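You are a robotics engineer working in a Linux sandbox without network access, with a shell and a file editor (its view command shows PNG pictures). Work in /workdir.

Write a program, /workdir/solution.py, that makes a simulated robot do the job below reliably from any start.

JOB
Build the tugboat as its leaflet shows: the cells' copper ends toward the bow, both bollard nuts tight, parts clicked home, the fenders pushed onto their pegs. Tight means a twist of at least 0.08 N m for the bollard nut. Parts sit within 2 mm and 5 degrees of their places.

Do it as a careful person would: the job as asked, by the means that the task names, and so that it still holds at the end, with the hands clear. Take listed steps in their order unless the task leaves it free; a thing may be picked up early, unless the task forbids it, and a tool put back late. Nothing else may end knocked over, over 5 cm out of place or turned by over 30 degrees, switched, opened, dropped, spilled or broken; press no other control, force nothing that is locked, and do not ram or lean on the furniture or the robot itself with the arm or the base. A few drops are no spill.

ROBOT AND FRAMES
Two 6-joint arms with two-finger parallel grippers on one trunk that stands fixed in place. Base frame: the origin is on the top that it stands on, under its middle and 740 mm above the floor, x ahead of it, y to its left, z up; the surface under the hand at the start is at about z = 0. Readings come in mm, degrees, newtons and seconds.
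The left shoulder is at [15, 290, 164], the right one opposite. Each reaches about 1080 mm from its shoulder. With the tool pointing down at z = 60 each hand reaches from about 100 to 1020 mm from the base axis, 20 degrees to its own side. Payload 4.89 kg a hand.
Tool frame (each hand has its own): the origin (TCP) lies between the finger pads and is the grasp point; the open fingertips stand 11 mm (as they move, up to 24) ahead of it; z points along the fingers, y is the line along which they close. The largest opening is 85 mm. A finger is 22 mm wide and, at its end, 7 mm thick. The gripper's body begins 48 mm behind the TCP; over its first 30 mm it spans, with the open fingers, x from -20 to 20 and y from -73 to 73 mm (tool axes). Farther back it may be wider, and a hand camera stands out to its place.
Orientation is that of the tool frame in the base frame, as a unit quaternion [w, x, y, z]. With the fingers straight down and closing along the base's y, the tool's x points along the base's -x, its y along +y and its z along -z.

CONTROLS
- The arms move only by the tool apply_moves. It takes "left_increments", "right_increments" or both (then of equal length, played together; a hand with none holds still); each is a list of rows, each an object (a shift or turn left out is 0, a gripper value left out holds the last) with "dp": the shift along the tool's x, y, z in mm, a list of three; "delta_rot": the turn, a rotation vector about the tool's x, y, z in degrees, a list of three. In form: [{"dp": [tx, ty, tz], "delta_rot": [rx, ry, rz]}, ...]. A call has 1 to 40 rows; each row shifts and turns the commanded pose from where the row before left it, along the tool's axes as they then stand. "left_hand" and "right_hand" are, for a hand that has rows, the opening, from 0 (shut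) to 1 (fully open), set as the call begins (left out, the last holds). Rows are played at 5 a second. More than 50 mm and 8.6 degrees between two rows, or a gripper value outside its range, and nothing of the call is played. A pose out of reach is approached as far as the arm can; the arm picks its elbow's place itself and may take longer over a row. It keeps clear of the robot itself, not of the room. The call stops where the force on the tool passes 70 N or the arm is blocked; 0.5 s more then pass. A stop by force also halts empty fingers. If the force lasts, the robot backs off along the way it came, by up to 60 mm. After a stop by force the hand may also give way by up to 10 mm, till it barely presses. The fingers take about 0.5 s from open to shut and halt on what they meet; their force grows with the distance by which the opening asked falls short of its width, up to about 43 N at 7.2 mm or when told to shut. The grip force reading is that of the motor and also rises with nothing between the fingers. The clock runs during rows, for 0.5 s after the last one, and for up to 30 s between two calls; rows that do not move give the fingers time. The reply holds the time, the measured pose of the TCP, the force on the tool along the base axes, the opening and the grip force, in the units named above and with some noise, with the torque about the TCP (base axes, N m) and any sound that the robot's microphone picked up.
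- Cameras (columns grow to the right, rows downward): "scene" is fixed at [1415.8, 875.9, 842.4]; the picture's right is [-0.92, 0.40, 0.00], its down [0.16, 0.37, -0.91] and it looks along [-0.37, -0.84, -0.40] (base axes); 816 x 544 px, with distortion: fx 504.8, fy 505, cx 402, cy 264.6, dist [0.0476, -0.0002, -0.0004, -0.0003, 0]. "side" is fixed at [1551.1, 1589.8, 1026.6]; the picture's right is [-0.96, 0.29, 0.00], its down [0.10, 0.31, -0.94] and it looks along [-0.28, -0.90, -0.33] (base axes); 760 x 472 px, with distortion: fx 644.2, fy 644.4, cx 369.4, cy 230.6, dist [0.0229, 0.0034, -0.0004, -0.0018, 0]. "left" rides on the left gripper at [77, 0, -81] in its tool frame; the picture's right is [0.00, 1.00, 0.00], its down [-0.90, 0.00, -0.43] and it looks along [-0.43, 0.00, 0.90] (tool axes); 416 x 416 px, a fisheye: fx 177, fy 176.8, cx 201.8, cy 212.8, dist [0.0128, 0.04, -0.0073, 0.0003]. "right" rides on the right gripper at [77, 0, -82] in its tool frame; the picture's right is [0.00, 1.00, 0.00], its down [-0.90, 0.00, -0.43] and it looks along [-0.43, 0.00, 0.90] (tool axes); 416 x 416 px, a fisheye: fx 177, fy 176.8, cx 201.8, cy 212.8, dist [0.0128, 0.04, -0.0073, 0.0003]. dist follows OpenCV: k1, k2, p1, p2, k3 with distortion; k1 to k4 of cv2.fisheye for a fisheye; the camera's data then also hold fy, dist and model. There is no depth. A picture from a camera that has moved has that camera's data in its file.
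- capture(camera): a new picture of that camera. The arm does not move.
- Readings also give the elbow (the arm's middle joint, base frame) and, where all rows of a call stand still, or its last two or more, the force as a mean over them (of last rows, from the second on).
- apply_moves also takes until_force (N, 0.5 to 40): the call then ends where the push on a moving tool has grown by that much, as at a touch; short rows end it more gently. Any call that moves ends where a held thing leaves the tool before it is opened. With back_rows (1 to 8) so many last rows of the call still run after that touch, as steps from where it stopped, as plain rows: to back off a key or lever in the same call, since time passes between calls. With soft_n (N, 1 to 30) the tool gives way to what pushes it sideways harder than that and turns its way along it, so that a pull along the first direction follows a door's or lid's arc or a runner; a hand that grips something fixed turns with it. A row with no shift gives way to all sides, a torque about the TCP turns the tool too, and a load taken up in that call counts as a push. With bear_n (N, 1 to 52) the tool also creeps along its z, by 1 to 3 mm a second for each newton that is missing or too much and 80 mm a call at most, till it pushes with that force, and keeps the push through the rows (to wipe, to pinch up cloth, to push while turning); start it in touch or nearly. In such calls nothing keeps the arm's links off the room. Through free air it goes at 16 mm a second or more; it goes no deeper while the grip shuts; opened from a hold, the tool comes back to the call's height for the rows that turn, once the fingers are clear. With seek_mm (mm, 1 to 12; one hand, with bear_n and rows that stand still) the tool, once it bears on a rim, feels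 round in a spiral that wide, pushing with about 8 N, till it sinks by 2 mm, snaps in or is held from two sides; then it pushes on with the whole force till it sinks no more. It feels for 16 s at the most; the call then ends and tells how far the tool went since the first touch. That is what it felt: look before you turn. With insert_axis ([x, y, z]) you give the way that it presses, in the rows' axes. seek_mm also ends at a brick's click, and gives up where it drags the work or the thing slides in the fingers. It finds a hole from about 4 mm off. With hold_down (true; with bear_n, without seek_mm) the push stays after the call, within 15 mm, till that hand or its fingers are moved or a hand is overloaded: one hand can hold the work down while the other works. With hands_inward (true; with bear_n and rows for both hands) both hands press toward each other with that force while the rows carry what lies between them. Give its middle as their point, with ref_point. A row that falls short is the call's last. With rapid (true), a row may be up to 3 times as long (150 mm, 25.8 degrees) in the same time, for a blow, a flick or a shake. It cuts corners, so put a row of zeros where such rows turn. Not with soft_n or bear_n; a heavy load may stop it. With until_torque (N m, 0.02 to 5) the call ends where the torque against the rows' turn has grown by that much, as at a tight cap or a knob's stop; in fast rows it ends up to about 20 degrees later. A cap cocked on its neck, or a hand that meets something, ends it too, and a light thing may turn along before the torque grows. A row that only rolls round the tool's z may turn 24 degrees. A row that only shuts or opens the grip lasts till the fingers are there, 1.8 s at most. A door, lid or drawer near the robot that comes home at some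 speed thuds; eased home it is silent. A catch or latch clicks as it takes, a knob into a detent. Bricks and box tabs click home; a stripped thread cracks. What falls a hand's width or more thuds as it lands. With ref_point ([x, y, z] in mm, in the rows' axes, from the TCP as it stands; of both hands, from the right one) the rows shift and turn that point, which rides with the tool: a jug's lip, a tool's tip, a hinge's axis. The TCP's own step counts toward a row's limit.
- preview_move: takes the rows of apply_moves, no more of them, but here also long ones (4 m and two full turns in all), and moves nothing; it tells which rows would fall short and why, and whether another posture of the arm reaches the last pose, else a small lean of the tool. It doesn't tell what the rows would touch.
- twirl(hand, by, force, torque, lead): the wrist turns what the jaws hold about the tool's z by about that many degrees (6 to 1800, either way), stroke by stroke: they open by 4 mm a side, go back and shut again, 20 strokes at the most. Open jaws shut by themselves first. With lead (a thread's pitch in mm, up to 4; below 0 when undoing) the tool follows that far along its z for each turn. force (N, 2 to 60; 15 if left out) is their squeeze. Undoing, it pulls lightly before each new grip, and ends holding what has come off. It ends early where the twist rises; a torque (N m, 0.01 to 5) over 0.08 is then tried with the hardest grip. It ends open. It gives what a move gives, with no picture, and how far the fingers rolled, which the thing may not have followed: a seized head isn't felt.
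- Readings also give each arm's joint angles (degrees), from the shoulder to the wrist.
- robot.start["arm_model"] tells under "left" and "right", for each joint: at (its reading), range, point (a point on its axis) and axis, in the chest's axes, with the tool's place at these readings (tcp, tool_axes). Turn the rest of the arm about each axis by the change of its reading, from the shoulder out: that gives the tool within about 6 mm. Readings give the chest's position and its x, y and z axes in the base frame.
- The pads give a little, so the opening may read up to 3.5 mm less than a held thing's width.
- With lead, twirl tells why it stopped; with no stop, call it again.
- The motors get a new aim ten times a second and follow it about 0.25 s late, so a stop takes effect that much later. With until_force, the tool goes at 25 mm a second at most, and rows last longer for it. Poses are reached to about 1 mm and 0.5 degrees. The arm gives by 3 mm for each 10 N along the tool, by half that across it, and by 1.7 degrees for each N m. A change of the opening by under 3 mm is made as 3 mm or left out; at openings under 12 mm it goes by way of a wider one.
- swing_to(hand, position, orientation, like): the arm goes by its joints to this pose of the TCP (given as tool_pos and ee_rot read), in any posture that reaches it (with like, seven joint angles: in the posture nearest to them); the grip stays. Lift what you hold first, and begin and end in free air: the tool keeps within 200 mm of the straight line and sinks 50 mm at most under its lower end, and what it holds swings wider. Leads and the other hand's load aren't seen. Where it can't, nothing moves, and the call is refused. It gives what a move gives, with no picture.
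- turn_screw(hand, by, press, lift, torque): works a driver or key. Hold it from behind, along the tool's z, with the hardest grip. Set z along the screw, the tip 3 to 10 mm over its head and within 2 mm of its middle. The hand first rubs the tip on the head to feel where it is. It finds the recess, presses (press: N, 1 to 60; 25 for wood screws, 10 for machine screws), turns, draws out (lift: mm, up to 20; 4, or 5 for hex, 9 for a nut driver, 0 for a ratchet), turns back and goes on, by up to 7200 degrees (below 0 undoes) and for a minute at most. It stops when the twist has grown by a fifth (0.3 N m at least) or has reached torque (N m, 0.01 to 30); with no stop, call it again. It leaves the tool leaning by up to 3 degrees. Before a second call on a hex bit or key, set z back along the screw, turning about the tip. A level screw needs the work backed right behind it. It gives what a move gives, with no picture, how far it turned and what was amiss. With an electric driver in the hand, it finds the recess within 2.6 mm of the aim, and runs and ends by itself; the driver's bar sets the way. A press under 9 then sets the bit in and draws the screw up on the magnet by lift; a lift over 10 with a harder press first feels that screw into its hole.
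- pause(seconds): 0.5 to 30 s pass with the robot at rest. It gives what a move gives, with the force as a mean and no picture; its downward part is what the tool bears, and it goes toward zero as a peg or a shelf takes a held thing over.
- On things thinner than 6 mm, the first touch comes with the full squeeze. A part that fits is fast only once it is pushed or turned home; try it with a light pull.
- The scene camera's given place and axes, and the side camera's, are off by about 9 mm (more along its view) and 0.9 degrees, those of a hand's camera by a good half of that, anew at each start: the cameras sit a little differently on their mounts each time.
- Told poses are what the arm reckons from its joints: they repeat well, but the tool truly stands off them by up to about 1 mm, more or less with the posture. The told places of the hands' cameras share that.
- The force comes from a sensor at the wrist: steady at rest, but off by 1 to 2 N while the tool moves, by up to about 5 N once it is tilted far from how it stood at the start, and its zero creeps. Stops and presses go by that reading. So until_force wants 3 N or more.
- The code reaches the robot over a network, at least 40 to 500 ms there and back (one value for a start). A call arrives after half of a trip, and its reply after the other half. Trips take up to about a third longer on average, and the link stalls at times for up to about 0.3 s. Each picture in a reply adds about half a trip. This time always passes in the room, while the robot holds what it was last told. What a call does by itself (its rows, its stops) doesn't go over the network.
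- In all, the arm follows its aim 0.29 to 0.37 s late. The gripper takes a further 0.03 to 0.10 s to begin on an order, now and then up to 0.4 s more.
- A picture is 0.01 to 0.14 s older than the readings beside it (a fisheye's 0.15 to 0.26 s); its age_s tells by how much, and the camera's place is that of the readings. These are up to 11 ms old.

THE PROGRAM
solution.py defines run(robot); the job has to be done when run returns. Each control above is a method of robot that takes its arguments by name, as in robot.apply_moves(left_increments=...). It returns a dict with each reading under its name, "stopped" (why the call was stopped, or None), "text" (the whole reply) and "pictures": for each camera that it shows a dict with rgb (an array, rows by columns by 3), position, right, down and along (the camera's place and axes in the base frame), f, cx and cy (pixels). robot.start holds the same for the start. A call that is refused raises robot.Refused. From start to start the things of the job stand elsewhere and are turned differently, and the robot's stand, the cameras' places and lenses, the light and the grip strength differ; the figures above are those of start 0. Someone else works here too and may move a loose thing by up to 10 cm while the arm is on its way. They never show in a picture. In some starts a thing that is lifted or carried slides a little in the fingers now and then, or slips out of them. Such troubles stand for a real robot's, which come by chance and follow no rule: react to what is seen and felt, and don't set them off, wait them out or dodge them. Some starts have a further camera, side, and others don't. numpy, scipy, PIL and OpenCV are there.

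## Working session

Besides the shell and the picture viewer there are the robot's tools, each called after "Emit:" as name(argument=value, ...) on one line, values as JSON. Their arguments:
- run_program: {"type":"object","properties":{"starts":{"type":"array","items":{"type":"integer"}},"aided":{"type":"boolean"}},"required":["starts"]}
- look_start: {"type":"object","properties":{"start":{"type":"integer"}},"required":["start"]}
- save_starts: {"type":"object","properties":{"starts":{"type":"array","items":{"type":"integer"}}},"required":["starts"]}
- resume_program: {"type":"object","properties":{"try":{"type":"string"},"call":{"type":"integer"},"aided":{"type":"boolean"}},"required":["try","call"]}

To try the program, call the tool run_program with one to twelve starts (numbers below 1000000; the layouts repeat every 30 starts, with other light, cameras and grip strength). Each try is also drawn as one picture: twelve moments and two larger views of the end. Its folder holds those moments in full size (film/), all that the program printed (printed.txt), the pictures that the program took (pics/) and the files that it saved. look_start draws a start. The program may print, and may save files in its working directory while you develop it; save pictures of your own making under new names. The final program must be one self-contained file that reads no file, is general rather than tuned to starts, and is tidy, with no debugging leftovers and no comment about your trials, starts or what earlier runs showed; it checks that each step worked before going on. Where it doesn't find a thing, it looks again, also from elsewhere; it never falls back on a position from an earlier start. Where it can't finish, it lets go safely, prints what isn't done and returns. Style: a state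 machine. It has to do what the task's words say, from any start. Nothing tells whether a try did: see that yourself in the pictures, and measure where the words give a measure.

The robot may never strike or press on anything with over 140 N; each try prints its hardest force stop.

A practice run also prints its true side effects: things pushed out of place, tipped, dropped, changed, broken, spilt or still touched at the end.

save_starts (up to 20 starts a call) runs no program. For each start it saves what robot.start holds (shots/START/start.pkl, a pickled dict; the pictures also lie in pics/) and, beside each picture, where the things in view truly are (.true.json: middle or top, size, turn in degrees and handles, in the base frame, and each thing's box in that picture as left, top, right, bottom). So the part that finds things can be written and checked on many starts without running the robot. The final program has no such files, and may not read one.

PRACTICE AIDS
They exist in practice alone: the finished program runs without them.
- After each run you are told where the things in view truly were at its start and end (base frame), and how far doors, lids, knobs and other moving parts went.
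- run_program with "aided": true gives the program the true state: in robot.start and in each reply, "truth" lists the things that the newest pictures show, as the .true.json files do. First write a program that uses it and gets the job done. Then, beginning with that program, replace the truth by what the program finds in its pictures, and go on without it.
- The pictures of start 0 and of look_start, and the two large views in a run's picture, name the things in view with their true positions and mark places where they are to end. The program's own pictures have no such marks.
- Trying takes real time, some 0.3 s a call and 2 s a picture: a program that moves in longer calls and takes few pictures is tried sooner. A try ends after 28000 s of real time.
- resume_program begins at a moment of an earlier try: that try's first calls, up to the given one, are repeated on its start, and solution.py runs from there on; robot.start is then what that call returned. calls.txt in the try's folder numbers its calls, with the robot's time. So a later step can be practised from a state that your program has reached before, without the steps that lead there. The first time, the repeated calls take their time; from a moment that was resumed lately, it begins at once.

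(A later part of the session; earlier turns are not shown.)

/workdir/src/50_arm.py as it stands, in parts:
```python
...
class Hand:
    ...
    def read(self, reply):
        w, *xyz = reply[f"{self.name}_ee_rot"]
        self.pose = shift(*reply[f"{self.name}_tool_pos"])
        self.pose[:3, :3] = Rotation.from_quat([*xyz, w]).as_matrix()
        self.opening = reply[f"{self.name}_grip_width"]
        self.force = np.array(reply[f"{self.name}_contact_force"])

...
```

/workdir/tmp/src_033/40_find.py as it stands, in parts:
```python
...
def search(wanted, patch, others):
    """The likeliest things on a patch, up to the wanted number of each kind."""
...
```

```bash
cd /workdir && cat tmp/t21.py; echo ------; cat tmp/clean.py; echo ------; cat src/60_shop.py; echo -----; cat dev/e9.py; echo ----; cat tmp/hunts.py
```

```text
exec(open('tmp/clean.py').read())
p,V=boot('035_start186');print(p.boat.pose[:3,3],heading(p.boat.pose[:2,0]),p.fixtures[LEAFLET].pose[:3,3])
N={v.name[:3]:v for v in V}
p.todo=SEATS[1:];p.boat.kind=boat_with(SEATS[:1])
H=[N[k] for k in('176','178','180','182')];others=p.others()
T=np.array([459,-71,30.])
sheet([crop(v,T,110,330,text=v.name) for v in H]+[crop(v,T,110,330,[(p.boat.kind.shape,p.boat.pose)],text=v.name) for v in H],4,'tmp/a.png')
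pa=Patch(H,(460,-75),(150,150),others,200)
sp=pa.spots(SLUG,others);print(np.round(sp).astype(int).tolist())
for s in sp:
    vs=nearest(H,s,4)
    if len(vs)>1:
        (sh,t),=recognise([SLUG],s,vs,others);print(s.round(),round(sh,3),t.middle.round(),t.pose[:3,2].round(2))
------
exec(open('tmp/lib.py').read())
import json
# rebuild views of a clean (hook-less) run
MOUNT=shift(77,0,-81.4);_r,_d,_a=np.array([0,1,0.]),unit(np.array([-.9027,0,-.4303])),unit(np.array([-.4303,0,.9027]));MOUNT[:3,:3]=np.column_stack([_r,_d,_a])
def clean_views(d,cams):
    fs=sorted(glob.glob(f'runs/{d}/pics/*.png'),key=lambda f:int(re.search(r'(\d+)_\w+\.png',f).group(1)));V=[]
    for f in fs:
        n=os.path.basename(f)[:-4]
        if n.startswith('000'): continue
        j=json.load(open(f[:-4]+'.json'));j['rgb']=np.array(Image.open(f).convert('RGB'))
        T=shift(*j['position']);T[:3,:3]=Rotation.from_matrix(np.column_stack([j[k] for k in('right','down','along')])).as_matrix()
        v=View(j,cams[n.split('_')[1]],T@inverse(MOUNT),85);v.name=n;V.append(v)
    return V
def boot(d):
    p=Builder(R);V=clean_views(d,{h.name:h.camera for h in p.hands});f=f'tmp/boot_{d}.pkl'
    if os.path.exists(f):
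        st=pickle.load(open(f,'rb'))
        for h in p.hands: h.camera.mount,h.camera.cast=st['cams'][h.name]
        p.boat=Thing(HULL,st['boat']);p.fixtures={KN[k]:Thing(KN[k],x) for k,x in st['fix'].items()}
        return p,V
    it=iter(V);p.travel=lambda *a,**k:None;p.snap=lambda h:next(it);p.park=lambda *a:None
    p.find_hull();p.calibrate()
    pickle.dump(dict(cams={h.name:(h.camera.mount,h.camera.cast) for h in p.hands},boat=p.boat.pose,fix={k.name:t.pose for k,t in p.fixtures.items()}),open(f,'wb'))
    return p,V
------

# ---------------------------------------------------------------------------------------------
# What is known to be on the bench, and getting about over it
# ---------------------------------------------------------------------------------------------

CRUISE, FARTHEST_ACROSS = 62.0, 270.0
LENS = (77, 0, -81)
BOARD = turn(EY, 30) @ shift(77.5, 0, -135), (3, 210, 150)
PROP = turn(EY, -17) @ shift(152, 0, -106), (3, 125, 108)


def from_board(points):
    """How far points of the leaflet's frame are from its board and the prop behind that."""
    return np.min([np.linalg.norm(np.maximum(np.abs(carry(frame, points)) - half, 0), axis=1)
                   for frame, half in (BOARD, PROP)], axis=0)


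class Shop(Body):
    """The robot among the things that it has seen."""

    def __init__(self, robot):
        super().__init__(robot)
        self.boat = None
        self.fixtures = {}
        self.loose = []

    def others(self, *without):
        things = [self.boat, *self.fixtures.values(), *self.loose]
        return [thing.placed for thing in things if thing and thing not in without]

    def arm_gap(self, hand, tool, caution=1.0, slid=0.0):
        """How far the arm, but for the fingers, keeps from the leaflet slid so far. Minus infinity out of reach."""
        posture = hand.posture(tool, 10 + 35 * caution)
        if posture is None or abs(posture[0]) > 175 - 10 * caution or hand.side * tool[1, 3] < -FARTHEST_ACROSS:
            return -np.inf
        if LEAFLET not in self.fixtures:
            return np.inf
        centres, radii = posture[1][:, :3], posture[1][:, 3]
        arm = slice(-len(HAND_BALLS))
        by_boat = np.linalg.norm((centres - self.boat.pose[:3, 3])[:, :2], axis=1) < 120
        if (centres[:, 2] - radii < np.where(by_boat, self.boat.kind.shape.corners[:, 2].max() + 25, 60))[arm].any():
            return -np.inf
        return (from_board(carry(inverse(self.fixtures[LEAFLET].pose), centres) - slid * EY) - radii)[:-1].min()

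    def apart(self, hand, tool, theirs):
        """How far the arms keep from each other with their tools at these poses."""
        postures = hand.posture(tool), self.other(hand).posture(theirs)
        if None in postures:
            return np.inf
        (_, a), (_, b) = postures
        return (cdist(a[:, :3], b[:, :3]) - a[:, 3:] - b[:, 3]).min()

    def free_way(self, hand, start, goal, opening):
        """The corners of a way up, across and down to a pose, or None. A part is carried as low as can be."""
        shapes = [(gripper(round(opening)), np.eye(4))] + ([hand.load.placed] if hand.load else [])
        floor, others = CRUISE * (np.linalg.norm((goal - start)[:2, 3]) > 70 and not hand.load), self.others()
        allowed = min(5.0, *(self.arm_gap(hand, tool, 0) - 3 for tool in (start, goal)))

        def clear(tool):
            return (self.arm_gap(hand, tool, 0.1) > allowed and self.apart(hand, tool, self.other(hand).pose) > 8
                    and all(carry(tool @ place, shape.corners)[:, 2].min() > floor
                            and gap(shape, tool @ place, others, 14) > 12 for shape, place in shapes))

        for level in min(start[2, 3], goal[2, 3]) + np.arange(0, 450, 15):
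            up, over = (raised(pose, max(level - pose[2, 3], 0)) for pose in (start, goal))
            if clear(up) and clear(over) and all(map(clear, hand.line(up, over, 30))):
                return [up, over, goal]
        return None

    def travel(self, hand, goal, opening=None):
        """Go to a pose by a free way, if need be by way of the hand's own side of the bench."""
        wide = hand.opening if opening is None else opening
        ways = [self.free_way(hand, hand.pose, goal, wide)]
        if None in ways:
            via = stance((470, hand.side * 220, 300), 0)
            ways = [self.free_way(hand, hand.pose, via, wide), self.free_way(hand, via, goal, wide)]
        if None in ways:
            raise Trouble(f"no free way for the {hand.name} hand")
        step = 22 if hand.load else 45
        for up, over, end in ways:
            if up[2, 3] > hand.pose[2, 3] + 1:
                self.go(hand, hand.line(hand.pose, up, step))
            down = [over] + hand.line(over, end, step) if over[2, 3] > end[2, 3] + 1 else []
            self.go(hand, hand.line(hand.pose, over, step) + down, opening)

    def home(self, hand, slid=0.0):
        """The arm's room and the pose as far to its own side as the leaflet allows, also when slid so far."""
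        homes = [stance((x, hand.side * y, z), 0) for x, y, z in (
            (480, 500, 300), (500, 440, 380), (520, 390, 460), (540, 350, 520), (520, 310, 540))]
        rooms = [min(self.arm_gap(hand, home), self.arm_gap(hand, home, slid=slid), 25) for home in homes]
        return max(rooms), homes[np.argmax(rooms)]

    def park(self, hand, slid=0.0):
        _, home = self.home(hand, slid)
        if np.linalg.norm((hand.pose - home)[:3, 3]) > 10:
            self.travel(hand, home)

    def vantage(self, hand, point, tool, others):
        """A pose to look at a point from: the one given, or that leant or raised to where there is room."""
        leans = [turn(EZ, 0)] + [turn(axis, by) for by in (10, 20, 30)
                                 for axis in (-EY, hand.side * EX, unit(hand.side * EX - EY))]
        for height, lean in itertools.product((0, 30, 70), leans):
            leant = shift(*point + height * EZ) @ lean @ shift(*-point) @ tool
            eye = carry(leant, LENS)
            if self.arm_gap(hand, leant) > 10 and gap(gripper(WIDEST), leant, self.others(), 14) > 12 and (
                    sight(eye, unit(point - eye)[None], others)[0][0] > np.linalg.norm(point - eye) - 8):
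                return leant
        return None

    def look(self, hand, aims, past=()):
        """Pictures from such poses as there is room for, with a free sight past some things.

        An aim holds the arguments of stance.
        """
        self.park(self.other(hand))
        views = []
        for aim in aims:
            tool = self.vantage(hand, np.array(aim[0], float), stance(*aim), past)
            if tool is not None:
                self.travel(hand, tool, WIDEST)
                views.append(self.snap(hand))
        return views
-----

import random
_S = int(os.getcwd().split('start')[-1])
_PLAN = eval(open('/workdir/dev/plan.txt').read())
_want = _PLAN.get(_S, _PLAN.get('*'))
_all = list(SEATS); _order = [i for i in _want]
SEATS[:] = [_all[i] for i in _order] + [s for i, s in enumerate(_all) if i not in _order]
_left = {_all[i]: n for i, n in _want.items()}
_NEEDS = {5: range(6, 15), 9: range(10, 15), 10: [12], 11: [13, 14], 13: [14]}
_rng = random.Random(_S); _res = []
_go = Body.go
def _drop_go(self, hand, path, opening=None):
    if hand.load and _state[0] in ('align', 'lay_down') and _left.get(self.seat, 0) > 0:
        for i in range(len(path)):
            if _rng.random() < 0.085:
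                _left[self.seat] -= 1
                if i: self.play(hand, path[:i])
                load, hand.load = hand.load, None
                self.play(hand, (path[i:] + path[-1:] * 2)[:3], hand.opening + 9)
                self.still(hand, 2, 0); hand.load = load; self.setbacks = 0
                log(f'  DROP {load.kind.name} at {carry(hand.pose, load.middle)} boat frame {carry(inverse(self.boat.pose) @ hand.pose, load.middle)}'); _res.append('d')
                raise Slipped('let go for a test')
    return _go(self, hand, path, opening)
Body.go = _drop_go
def _tight(self):
    self.lift(self.hand, 30); return self.tick_off
_tight.__name__ = 'tighten'
Builder.tighten = _tight
def run(robot):
    b = Builder(robot); state = b.wake
    while state:
        if state.__name__ == 'choose' and (not b.todo or b.seat not in _left): break
        if b.setbacks > 13:
            log(f'  GAVEUP {b.seat.name}'); _res.append(f' GAVEUP:{b.seat.name} ')
            try: b.set_down()
            except (Trouble, robot.Refused): b.hand.load = None
            for s in [b.seat] + [_all[i] for i in _NEEDS.get(_all.index(b.seat), [])]:
                if s in b.todo: b.todo.remove(s); SEATS.remove(s); b.todo.append(s); SEATS.append(s); _left.pop(s, None)
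            b.setbacks, b.shunned, b.pushed, b.hindered, b.resume, state = 0, [], None, False, b.choose, b.choose
            continue
        try: state = state()
        except (Trouble, robot.Refused) as t: state = b.after(t)
    for state in (b.set_down, b.put_leaflet_back, b.withdraw):
        try: state()
        except (Trouble, robot.Refused) as t: print('not done', state.__name__, t)
    print(''.join(_res))
----
exec(open('tmp/lib.py').read())
# list the hunts that follow a slip, with the truth
out=[]
for f in sorted(glob.glob('runs/02[1-9]*/trace.txt')+glob.glob('runs/03*/trace.txt')):
    d=f.split('/')[1];L=open(f).read().split('\n');slip=None
    for n,line in enumerate(L):
        if 'TROUBLE Slipped' in line: slip=n
        m=re.match(r'  hunt>(\w+) v(\d+) cpu\d+ ([a-z ]+) \[([^\]]*)\]',line)
        if m and slip is not None and n-slip<6:
            slip=None;i=int(m[2]);fs=[glob.glob(f'runs/{d}/v{k:03d}_*hunt.pkl') for k in range(i,i+4)];fs=[x[0] for x in fs if x]
            if len(fs)<3: continue
            P=[pickle.load(open(x,'rb')) for x in fs];st=P[0]['state']
            order=st.get('order') or [s.name for s in SEATS];seat=next(s for s in SEATS if s.name==order[st['done']]);k=seat.kind
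            aim=np.mean([carry(np.block([[q['tool'][1],q['tool'][0][:,None]],[np.zeros((1,3)),1]]),(77,0,135)) for q in P],axis=0)
            tr={tuple(t['centre']):t for q in P for t in q['truth'] or [] if t['name'].endswith(k.name)}
            known=[carry(x,KN[nm].shape.middle) for nm,x in st['loose']]+[carry(st['boat']@s.pose,s.kind.shape.middle) for s in SEATS if s.name in order[:st['done']] and s.kind is k]
            tr=[t for t in tr.values() if all(np.linalg.norm(t['centre']-x)>6 for x in known)]
            t=min(tr,key=lambda t:np.linalg.norm(t['centre']-aim)) if tr else None
            got=np.array(m[4].split(),float) if m[1]=='examine' else None
            at=np.array(t['centre']) if t else got
            b=carry(inverse(st['boat']),at) if at is not None else None
            near=b is not None and abs(b[0])<135 and abs(b[1])<(130 if k is DECK else 70)
            bad=got is None or (t and np.linalg.norm(got-t['centre'])>5)
            out.append(dict(d=d,i=i,n=len(fs),kind=k.name,aim=aim,true=t,got=got,near=near,bad=bad))
            if near or bad: print(d,i,k.name,'BAD' if bad else 'ok',b is not None and b.round(),t and t['tilt'],'from aim',at is not None and np.linalg.norm((at-aim)[:2]).round())
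print(len(out));pickle.dump(out,open('tmp/hunts.pkl','wb'))
```

Emit:
run_program(starts=[214,218,227,236])

```text
start 214: the program ran to its end; ended at 2702 s after 1162 calls; force stops 0; side effects: none; picture: runs/036_start214/film.png
truly, at the start (base frame, mm): ballast slug middle [534.0, -405.0, 20.0], turned -154.0 degrees; ballast slug middle [628.0, -336.0, 20.0], turned -172.0 degrees; tugboat deck middle [610.0, -110.0, 26.0], turned 90.0 degrees; tire fender middle [459.0, -366.0, 27.0], turned 90.0 degrees; tire fender middle [459.0, -306.0, 27.0], turned 90.0 degrees; tire fender middle [411.0, -366.0, 27.0], turned 90.0 degrees; tire fender middle [411.0, -306.0, 27.0], turned 90.0 degrees; boat motor middle [526.0, -263.0, 17.0], turned 34.0 degrees; green cell middle [616.0, -422.0, 16.0], turned 48.0 degrees; green cell middle [505.0, -325.0, 16.0], turned 62.0 degrees; bollard nut middle [630.0, 114.0, 18.0], turned -102.0 degrees; bollard nut middle [561.0, 105.0, 18.0], turned 135.0 degrees; tugboat cabin middle [386.0, 167.0, 29.0], turned -13.0 degrees; tow winch middle [670.0, 182.0, 19.0], turned -62.0 degrees; wheelhouse middle [508.0, 62.0, 26.0], turned 90.0 degrees; smokestack middle [473.0, 113.0, 22.0], turned -44.0 degrees
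truly, at the end (base frame, mm): ballast slug middle [466.0, -76.0, 26.0], turned 67.0 degrees; ballast slug middle [466.0, -44.0, 26.0], turned 164.0 degrees; tugboat deck middle [464.0, -110.0, 58.0], turned 89.0 degrees; tire fender middle [410.0, -154.0, 36.0], turned 88.0 degrees; tire fender middle [412.0, -94.0, 36.0], turned 89.0 degrees; tire fender middle [517.0, -156.0, 36.0], turned -91.0 degrees; tire fender middle [519.0, -96.0, 36.0], turned 88.0 degrees; boat motor middle [463.0, -185.0, 29.0], turned 89.0 degrees; green cell middle [479.0, -129.0, 28.0], turned 88.0 degrees; green cell middle [449.0, -128.0, 28.0], turned 89.0 degrees; bollard nut middle [467.0, -16.0, 63.0], turned 176.0 degrees; bollard nut middle [462.0, -212.0, 63.0], turned -67.0 degrees; tugboat cabin middle [465.0, -98.0, 75.0], turned 89.0 degrees; tow winch middle [463.0, -168.0, 68.0], turned 89.0 degrees; wheelhouse middle [465.0, -79.0, 102.0], turned 89.0 degrees; smokestack middle [464.0, -123.0, 107.0], turned 31.0 degrees
Setback (pick): the slug slipped out of the fingers.
Setback (pick): the fingers met something over the mast.
Setback (pick): the fingers met something over the mast.
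Setback (pick): the fingers met something over the mast.

start 218: the program ran to its end; ended at 2571 s after 992 calls; force stops 0; side effects: none; picture: runs/036_start218/film.png
truly, at the start (base frame, mm): ballast slug middle [374.0, -425.0, 20.0], turned 134.0 degrees; ballast slug middle [536.0, -305.0, 20.0], turned 24.0 degrees; tugboat deck middle [610.0, -110.0, 26.0], turned 90.0 degrees; tire fender middle [459.0, -366.0, 27.0], turned 90.0 degrees; tire fender middle [459.0, -306.0, 27.0], turned 90.0 degrees; tire fender middle [411.0, -366.0, 27.0], turned 90.0 degrees; tire fender middle [411.0, -306.0, 27.0], turned 90.0 degrees; boat motor middle [433.0, -429.0, 17.0], turned 107.0 degrees; green cell middle [493.0, -412.0, 16.0], turned -173.0 degrees; green cell middle [652.0, -257.0, 16.0], turned 19.0 degrees; bollard nut middle [598.0, 67.0, 18.0], turned 130.0 degrees; bollard nut middle [691.0, 172.0, 9.0], turned 22.0 degrees; tugboat cabin middle [354.0, 159.0, 27.0], turned 93.0 degrees; tow winch middle [548.0, 77.0, 19.0], turned -39.0 degrees; wheelhouse middle [467.0, 59.0, 26.0], turned -107.0 degrees; smokestack middle [618.0, 200.0, 22.0], turned -155.0 degrees
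truly, at the end (base frame, mm): ballast slug middle [470.0, -78.0, 26.0], turned 56.0 degrees; tugboat deck middle [470.0, -112.0, 58.0], turned 91.0 degrees; tire fender middle [418.0, -158.0, 36.0], turned 91.0 degrees; tire fender middle [525.0, -156.0, 36.0], turned -89.0 degrees; tire fender middle [417.0, -99.0, 36.0], turned 91.0 degrees; tire fender middle [524.0, -96.0, 36.0], turned -89.0 degrees; boat motor middle [473.0, -187.0, 29.0], turned 92.0 degrees; green cell middle [486.0, -130.0, 28.0], turned 92.0 degrees; green cell middle [456.0, -130.0, 28.0], turned 91.0 degrees; bollard nut middle [473.0, -214.0, 63.0], turned -20.0 degrees; bollard nut middle [468.0, -18.0, 63.0], turned 25.0 degrees; tugboat cabin middle [470.0, -100.0, 75.0], turned 91.0 degrees; tow winch middle [472.0, -170.0, 68.0], turned 91.0 degrees; wheelhouse middle [470.0, -81.0, 102.0], turned 92.0 degrees; smokestack middle [471.0, -125.0, 107.0], turned -15.0 degrees; wheelhouse roof middle [470.0, -81.0, 124.0], turned -178.0 degrees
Setback (align): the cell slipped out of the fingers.

start 227: the program ran to its end; ended at 2154 s after 940 calls; force stops 0; side effects: none; picture: runs/036_start227/film.png
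truly, at the start (base frame, mm): ballast slug middle [639.0, -196.0, 20.0], turned -58.0 degrees; ballast slug middle [501.0, -278.0, 20.0], turned -166.0 degrees; tugboat deck middle [610.0, -10.0, 26.0], turned 90.0 degrees; tire fender middle [459.0, -266.0, 27.0], turned 90.0 degrees; tire fender middle [459.0, -206.0, 27.0], turned 90.0 degrees; tire fender middle [411.0, -266.0, 27.0], turned 90.0 degrees; tire fender middle [411.0, -206.0, 27.0], turned 90.0 degrees; boat motor middle [593.0, -177.0, 17.0], turned 102.0 degrees; green cell middle [535.0, -194.0, 16.0], turned 128.0 degrees; green cell middle [525.0, -383.0, 7.0], turned -165.0 degrees; bollard nut middle [696.0, 220.0, 9.0], turned -77.0 degrees; bollard nut middle [564.0, 306.0, 18.0], turned 2.0 degrees; tugboat cabin middle [424.0, 233.0, 29.0], turned 102.0 degrees; tow winch middle [642.0, 203.0, 19.0], turned 1.0 degrees; wheelhouse middle [509.0, 318.0, 24.0], turned -165.0 degrees; smokestack middle [564.0, 205.0, 22.0], turned 172.0 degrees
truly, at the end (base frame, mm): ballast slug middle [462.0, 18.0, 26.0], turned 59.0 degrees; ballast slug middle [463.0, 51.0, 26.0], turned -17.0 degrees; tugboat deck middle [460.0, -16.0, 58.0], turned 87.0 degrees; tire fender middle [404.0, -57.0, 36.0], turned 87.0 degrees; tire fender middle [407.0, 2.0, 36.0], turned 87.0 degrees; tire fender middle [514.0, -4.0, 36.0], turned -93.0 degrees; tire fender middle [511.0, -64.0, 36.0], turned -93.0 degrees; boat motor middle [456.0, -90.0, 29.0], turned 88.0 degrees; green cell middle [444.0, -33.0, 28.0], turned 87.0 degrees; green cell middle [474.0, -34.0, 28.0], turned 87.0 degrees; bollard nut middle [454.0, -117.0, 64.0], turned 14.0 degrees; bollard nut middle [465.0, 78.0, 63.0],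 turned -63.0 degrees; tugboat cabin middle [460.0, -4.0, 75.0], turned 87.0 degrees; tow winch middle [456.0, -74.0, 68.0], turned 87.0 degrees; wheelhouse middle [461.0, 15.0, 102.0], turned 87.0 degrees; smokestack middle [459.0, -29.0, 107.0], turned -16.0 degrees

start 236: the program ran to its end; ended at 2174 s after 956 calls; force stops 0; side effects: none; picture: runs/036_start236/film.png
truly, at the start (base frame, mm): ballast slug middle [533.0, -255.0, 20.0], turned -15.0 degrees; ballast slug middle [579.0, -372.0, 20.0], turned 118.0 degrees; tugboat deck middle [610.0, -60.0, 26.0], turned 90.0 degrees; tire fender middle [459.0, -316.0, 27.0], turned 90.0 degrees; tire fender middle [459.0, -256.0, 27.0], turned 90.0 degrees; tire fender middle [411.0, -316.0, 27.0], turned 90.0 degrees; tire fender middle [411.0, -256.0, 27.0], turned 90.0 degrees; boat motor middle [526.0, -385.0, 15.0], turned -151.0 degrees; green cell middle [493.0, -412.0, 7.0], turned 53.0 degrees; green cell middle [695.0, -339.0, 12.0], turned -158.0 degrees; bollard nut middle [572.0, 119.0, 18.0], turned 92.0 degrees; bollard nut middle [673.0, 123.0, 18.0], turned 171.0 degrees; tugboat cabin middle [419.0, 209.0, 29.0], turned -132.0 degrees; tow winch middle [621.0, 261.0, 17.0], turned 46.0 degrees; wheelhouse middle [503.0, 104.0, 26.0], turned 173.0 degrees; smokestack middle [528.0, 254.0, 22.0], turned -53.0 degrees
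truly, at the end (base frame, mm): ballast slug middle [465.0, 0.0, 26.0], turned 49.0 degrees; ballast slug middle [464.0, -32.0, 26.0], turned 14.0 degrees; tugboat deck middle [463.0, -67.0, 58.0], turned 89.0 degrees; tire fender middle [410.0, -50.0, 36.0], turned -91.0 degrees; tire fender middle [408.0, -110.0, 36.0], turned -91.0 degrees; tire fender middle [516.0, -112.0, 36.0], turned -91.0 degrees; tire fender middle [517.0, -52.0, 36.0], turned -91.0 degrees; boat motor middle [461.0, -140.0, 29.0], turned 89.0 degrees; green cell middle [478.0, -84.0, 28.0], turned 89.0 degrees; bollard nut middle [461.0, -168.0, 64.0], turned -29.0 degrees; bollard nut middle [465.0, 28.0, 63.0], turned 136.0 degrees; tugboat cabin middle [463.0, -55.0, 75.0], turned 89.0 degrees; tow winch middle [462.0, -125.0, 68.0], turned -91.0 degrees; wheelhouse middle [463.0, -36.0, 102.0], turned 89.0 degrees; smokestack middle [462.0, -80.0, 107.0], turned 28.0 degrees; wheelhouse roof middle [463.0, -36.0, 124.0], turned 179.0 degrees
Setback (lay_down): the cabin slipped out of the fingers.
```

```bash
cd /workdir && export OMP_NUM_THREADS=1 OPENBLAS_NUM_THREADS=1 && timeout 200 python tmp/last.py 036 214 218 227 236; cat tmp/last.py
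```

```text
import glob, sys, cv2, numpy as np, json, re
rows=[]
for d in sorted(glob.glob(f'runs/{sys.argv[1]}_start*')):
    if len(sys.argv)>2 and d.split('start')[1] not in sys.argv[2:]: continue
    fs=sorted(glob.glob(d+'/pics/*.png'),key=lambda f:int(re.search(r'(\d+)_\w+\.png',f).group(1)))
    # inspect views: last four with the camera low enough
    fs=[f for f in fs if json.load(open(f[:-4]+'.json'))['position'][2]<340][-4:]
    ims=[]
    for f in fs:
        im=cv2.imread(f)[110:300,108:298]; im=cv2.resize(im,(330,330),interpolation=cv2.INTER_CUBIC)
        cv2.putText(im,d.split('start')[1]+' '+f.split('/')[-1][:-4],(5,15),0,0.5,(0,255,255),1); ims.append(im)
    rows.append(np.hstack(ims))
cv2.imwrite('tmp/a.png',np.vstack(rows))
```

View /workdir/tmp/a.png

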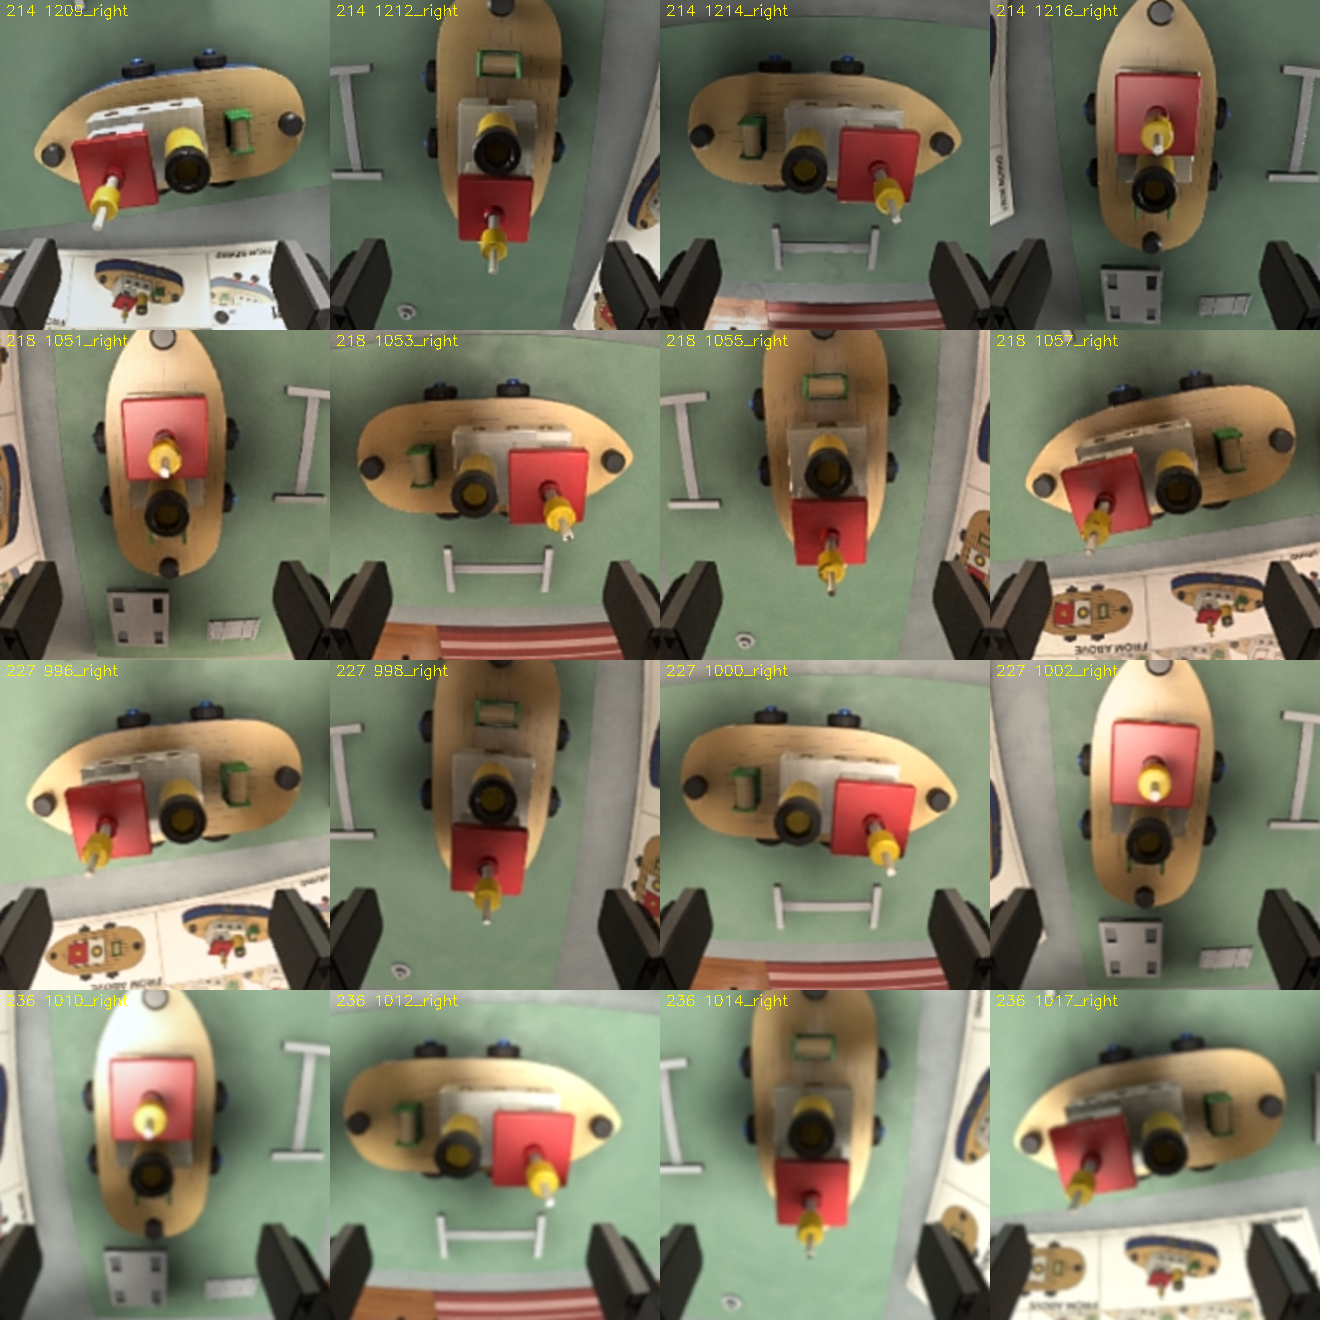

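```bash
cd /workdir
cat > tmp/inside.py <<'E'
import glob, sys, cv2, numpy as np, json, re
# the last close views of the open hull before the deck is carried: found by the first twirl call
rows=[]
for d in sorted(glob.glob(f'runs/{sys.argv[1]}_start*')):
    if len(sys.argv)>2 and d.split('start')[1] not in sys.argv[2:]: continue
    fs=sorted(glob.glob(d+'/pics/*.png'),key=lambda f:int(re.search(r'(\d+)_\w+\.png',f).group(1)))
    L=open(d+'/calls.txt').read().split('\n')
    print(d,len(fs),L[:3],[l for l in L if 'twirl' in l][:1])
E
python tmp/inside.py 036; grep -n "WINCH" src/20_kit.py; ls runs/036_start218 runs/036_start218/film
```

```text
runs/036_start214 303 ['1 1.5 s apply_moves', '2 2.9 s apply_moves', '3 4.6 s apply_moves'] ['379 816.2 s twirl']
runs/036_start218 240 ['1 1.5 s apply_moves', '2 3.0 s apply_moves', '3 5.2 s apply_moves'] ['413 942.5 s twirl']
runs/036_start227 222 ['1 1.2 s apply_moves', '2 2.5 s apply_moves', '3 3.7 s apply_moves'] ['375 741.0 s twirl']
runs/036_start236 237 ['1 1.1 s apply_moves', '2 2.3 s apply_moves', '3 4.0 s apply_moves'] ['362 706.9 s twirl']
151:WINCH = Kind("winch", Shape([
179:ALIKE = ((DECK,), (CABIN,), (ROOF,), (STACK,), (WHEELHOUSE,), (CELL, WINCH), (MAST,),
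203:    Seat("winch", WINCH, shift(-58, 0, 58.5), 4),
runs/036_start218:
calls.txt
film
film.png
pics
printed.txt
solution.py

runs/036_start218/film:
00_0s.png
01_63s.png
02_124s.png
03_238s.png
04_369s.png
05_579s.png
06_897s.png
07_1140s.png
08_1442s.png
09_1786s.png
10_2198s.png
11_2571s.png
```

```bash
cd /workdir && sed -n 145,219p src/20_kit.py; cat > tmp/inside.py <<'E'
import glob, sys, cv2, numpy as np, json, re
# close views over the hull before the first nut is turned
rows=[]
for d in sorted(glob.glob(f'runs/{sys.argv[1]}_start*')):
    if len(sys.argv)>2 and d.split('start')[1] not in sys.argv[2:]: continue
    num=lambda f:int(re.search(r'(\d+)_\w+\.png',f).group(1))
    fs=sorted(glob.glob(d+'/pics/*.png'),key=num)
    L=open(d+'/calls.txt').read().split('\n')
    n=int([l for l in L if 'twirl' in l][0].split()[0])
    fs=[f for f in fs if num(f)<n+25][-24:]
    ims=[]
    for f in fs:
        im=cv2.imread(f)[68:348,68:348]; im=cv2.resize(im,(200,200),interpolation=cv2.INTER_AREA)
        cv2.putText(im,d.split('start')[1]+' '+f.split('/')[-1][:-4],(5,15),0,0.45,(0,255,255),1); ims.append(im)
    rows+= [np.hstack(ims[i:i+8]) for i in range(0,24,8)]
cv2.imwrite('tmp/a.png',np.vstack(rows))
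E
python tmp/inside.py 036 218 236
```

```text
    prism(TAN, deck_outline(), 0, 4, smooth=True), box(TAN, (-26, 50), both(24), (4, 14)),
    box(TAN, (-64, -52), both(8), (4, 8))] + [rod(ANY, 3, (-0.1, 4.1), (x, 0)) for x in STUDS], 3.5),
    [UPRIGHT], [((-2, 0, 12), EY, 48)])
NUT = Kind("nut", Shape([cone(BLACK, (9.05, 8), (7, 8.3)), rod(BLACK, 9.05, (-3.8, 7)), rod(BLACK, 6.6, (-8.4, -3.8)),
                         rod(ANY, 2.5, (-8.5, -4))], 2.0),
           [UPRIGHT, UPENDED, (1, 0, -0.05)], [(3 * EZ, EY, 19), (-EZ, EY, 19), (0 * EZ, EZ, 17)], True)
WINCH = Kind("winch", Shape([
    box(GREEN, both(10), both(15), (-12.5, -4)), rod(TAN, 6.4, both(12), (0, 4), axis=1),
    box(GREEN, both(8.7), (12, 15), (-4, 12.5)), box(GREEN, both(8.7), (-15, -12), (-4, 12.5)),
    box(ANY, both(6.5), both(8.5), (-12.6, -12))], 2.0),
    [UPRIGHT, (1, 0, 0.07), UPENDED, (0, 1, 0)], [(0 * EZ, EY, 30), (-7 * EZ, EX, 20)], twins=(ABOUT,))
CABIN = Kind("cabin", Shape([
    box(WHITE, both(42), both(28), (-20, 10)), box(WHITE, (4, 34), both(17), (10, 15)),
    rod(WHITE, 7.5, (10, 20), (-25, 0)), box(ANY, both(38.3), both(24.3), (-20.1, -19))]
    + [rod(BLACK, 5, both(28.2), (x, -1.5), axis=1) for x in (-24, 0, 24)], 3.0),
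    [UPRIGHT, (0.08, 0, 1), *SIDES], [(0 * EZ, EY, 56), ((0, 24, -5), EZ, 30), ((0, -24, -5), EZ, 30)])
STACK = Kind("smokestack", Shape([rod(YELLOW, 13, (-22, 16)), rod(YELLOW, 7.6, (16, 22)), rod(ANY, 8, (-22.1, -20))]),
             [UPRIGHT, (1, 0, 0)], [(0 * EZ, EY, 26), (8 * EZ, EY, 26), (0 * EZ, EZ, 44)], True)
WHEELHOUSE = Kind("wheelhouse", Shape([
    box(WHITE, both(19), both(21), (-17, 13)), box(WHITE, both(10), both(10), (13, 17)),
    box(BLACK, (-4, 14), both(21.2), (-1.5, 10.5)), box(ANY, both(15.3), both(17.3), (-17.1, -16))]
    + [box(BLACK, (18, 19.2), (y - 4.8, y + 4.8), (-1.5, 10.5)) for y in (-12, 0, 12)]),
    [UPRIGHT, UPENDED, *SIDES], [(2 * EZ, EY, 42), (2 * EZ, EX, 38)])
RING = Kind("stack ring", Shape([rod(BLACK, 13.3, both(5.5)), rod(ANY, 8, both(5.6))], 2.0),
            [UPRIGHT, (1, 0, 0)], [(2 * EZ, EY, 27), (0 * EZ, EZ, 11)], True, (OVER,))
ROOF = Kind("roof", Shape([box(RED, both(23.8), both(23.8), (0, 9)), rod(RED, 6.1, (9, 17)),
                           rod(ANY, 3.3, (9, 17.1)), box(ANY, both(10.8), both(10.8), (-0.1, 1))]),
            [UPRIGHT, UPENDED, (0.45, 0, 1), (1, 0, 0)], [(7 * EZ, EY, 48), (3 * EZ, EY, 48)],
            twins=tuple(turn(EZ, 90 * k) for k in (1, 2, 3)))
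MAST = Kind("mast", Shape([rod(WHITE, 3, (-33, -7)), rod(YELLOW, 7, both(7)), rod(WHITE, 2, (7, 22.8))], 2.0),
            [(1, 0, -0.15), (1, 0, 0)], [(0 * EZ, EY, 14), (-5 * EZ, EZ, 56)], True)
FENDER = Kind("fender", Shape([rod(BLACK, 13.9, both(3.5)), rod(ANY, 5.4, both(5.5))]
                             + [cone(BLACK, (13.9, 11), (3.5 * side, 5.4 * side)) for side in (1, -1)], 2.0),
              [(1, 0, 0), UPRIGHT], [(0 * EZ, EY, 28), (0 * EZ, EZ, 11)], True, (OVER,))
ALIKE = ((DECK,), (CABIN,), (ROOF,), (STACK,), (WHEELHOUSE,), (CELL, WINCH), (MAST,),
         (FENDER, RING, NUT, MOTOR, SLUG))
RACK = [shift(x, y, 18) @ turn(EY, 90) for x in (-109, -61) for y in (-256, -196)]


@dataclass(eq=False)
class Seat:
    """A place on the boat: how deep the part goes in, how far the tool may lean, which way it goes."""
    name: str
    kind: Kind
    pose: np.ndarray
    entry: float
    lean: float = 10.0
    way: np.ndarray = field(default_factory=lambda: -EZ)


SEATS = [
    Seat("forward slug", SLUG, shift(66, 0, 17), 7),
    Seat("aft slug", SLUG, shift(34, 0, 17), 7),
    Seat("port cell", CELL, shift(-18.5, 15, 19) @ turn(EY, 90), 11),
    Seat("starboard cell", CELL, shift(-18.5, -15, 19) @ turn(EY, 90), 11),
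    Seat("motor", MOTOR, shift(-74, 0, 19.7), 5),
    Seat("deck", DECK, shift(0, 0, RIM), 16),
    *(Seat(f"{end} nut", NUT, shift(x, 0, 54.5), 11, 3) for end, x in zip(("bow", "stern"), STUDS)),
    Seat("winch", WINCH, shift(-58, 0, 58.5), 4),
    Seat("cabin", CABIN, shift(12, 0, 66), 10),
    Seat("smokestack", STACK, shift(-13, 0, 98), 10),
    Seat("wheelhouse", WHEELHOUSE, shift(31, 0, 93), 5),
    Seat("stack ring", RING, shift(-13, 0, 119.5), 6),
    Seat("roof", ROOF, shift(31, 0, 106), 4),
    Seat("mast", MAST, shift(31, 0, 148.5), 8, 55),
    *(Seat(f"{end} {side} fender", FENDER, shift(x, sign * 53.5, PEG_LEVEL) @ turn(EX, 90), 14, 30, -sign * EY)
      for side, sign in (("starboard", -1), ("port", 1)) for end, x in zip(("forward", "aft"), PEGS))]


def boat_with(seats):
    """The boat with these seats filled."""
    decked = any(seat.kind is DECK for seat in seats)
    shown = [seat for seat in seats if not (decked and seat.kind in (SLUG, CELL, MOTOR))]
    parts = [solid.moved(seat.pose) for seat in shown for solid in seat.kind.shape.solids]
    return Kind("boat", Shape(hull_solids(decked) + parts, 3.0), [UPRIGHT])
```

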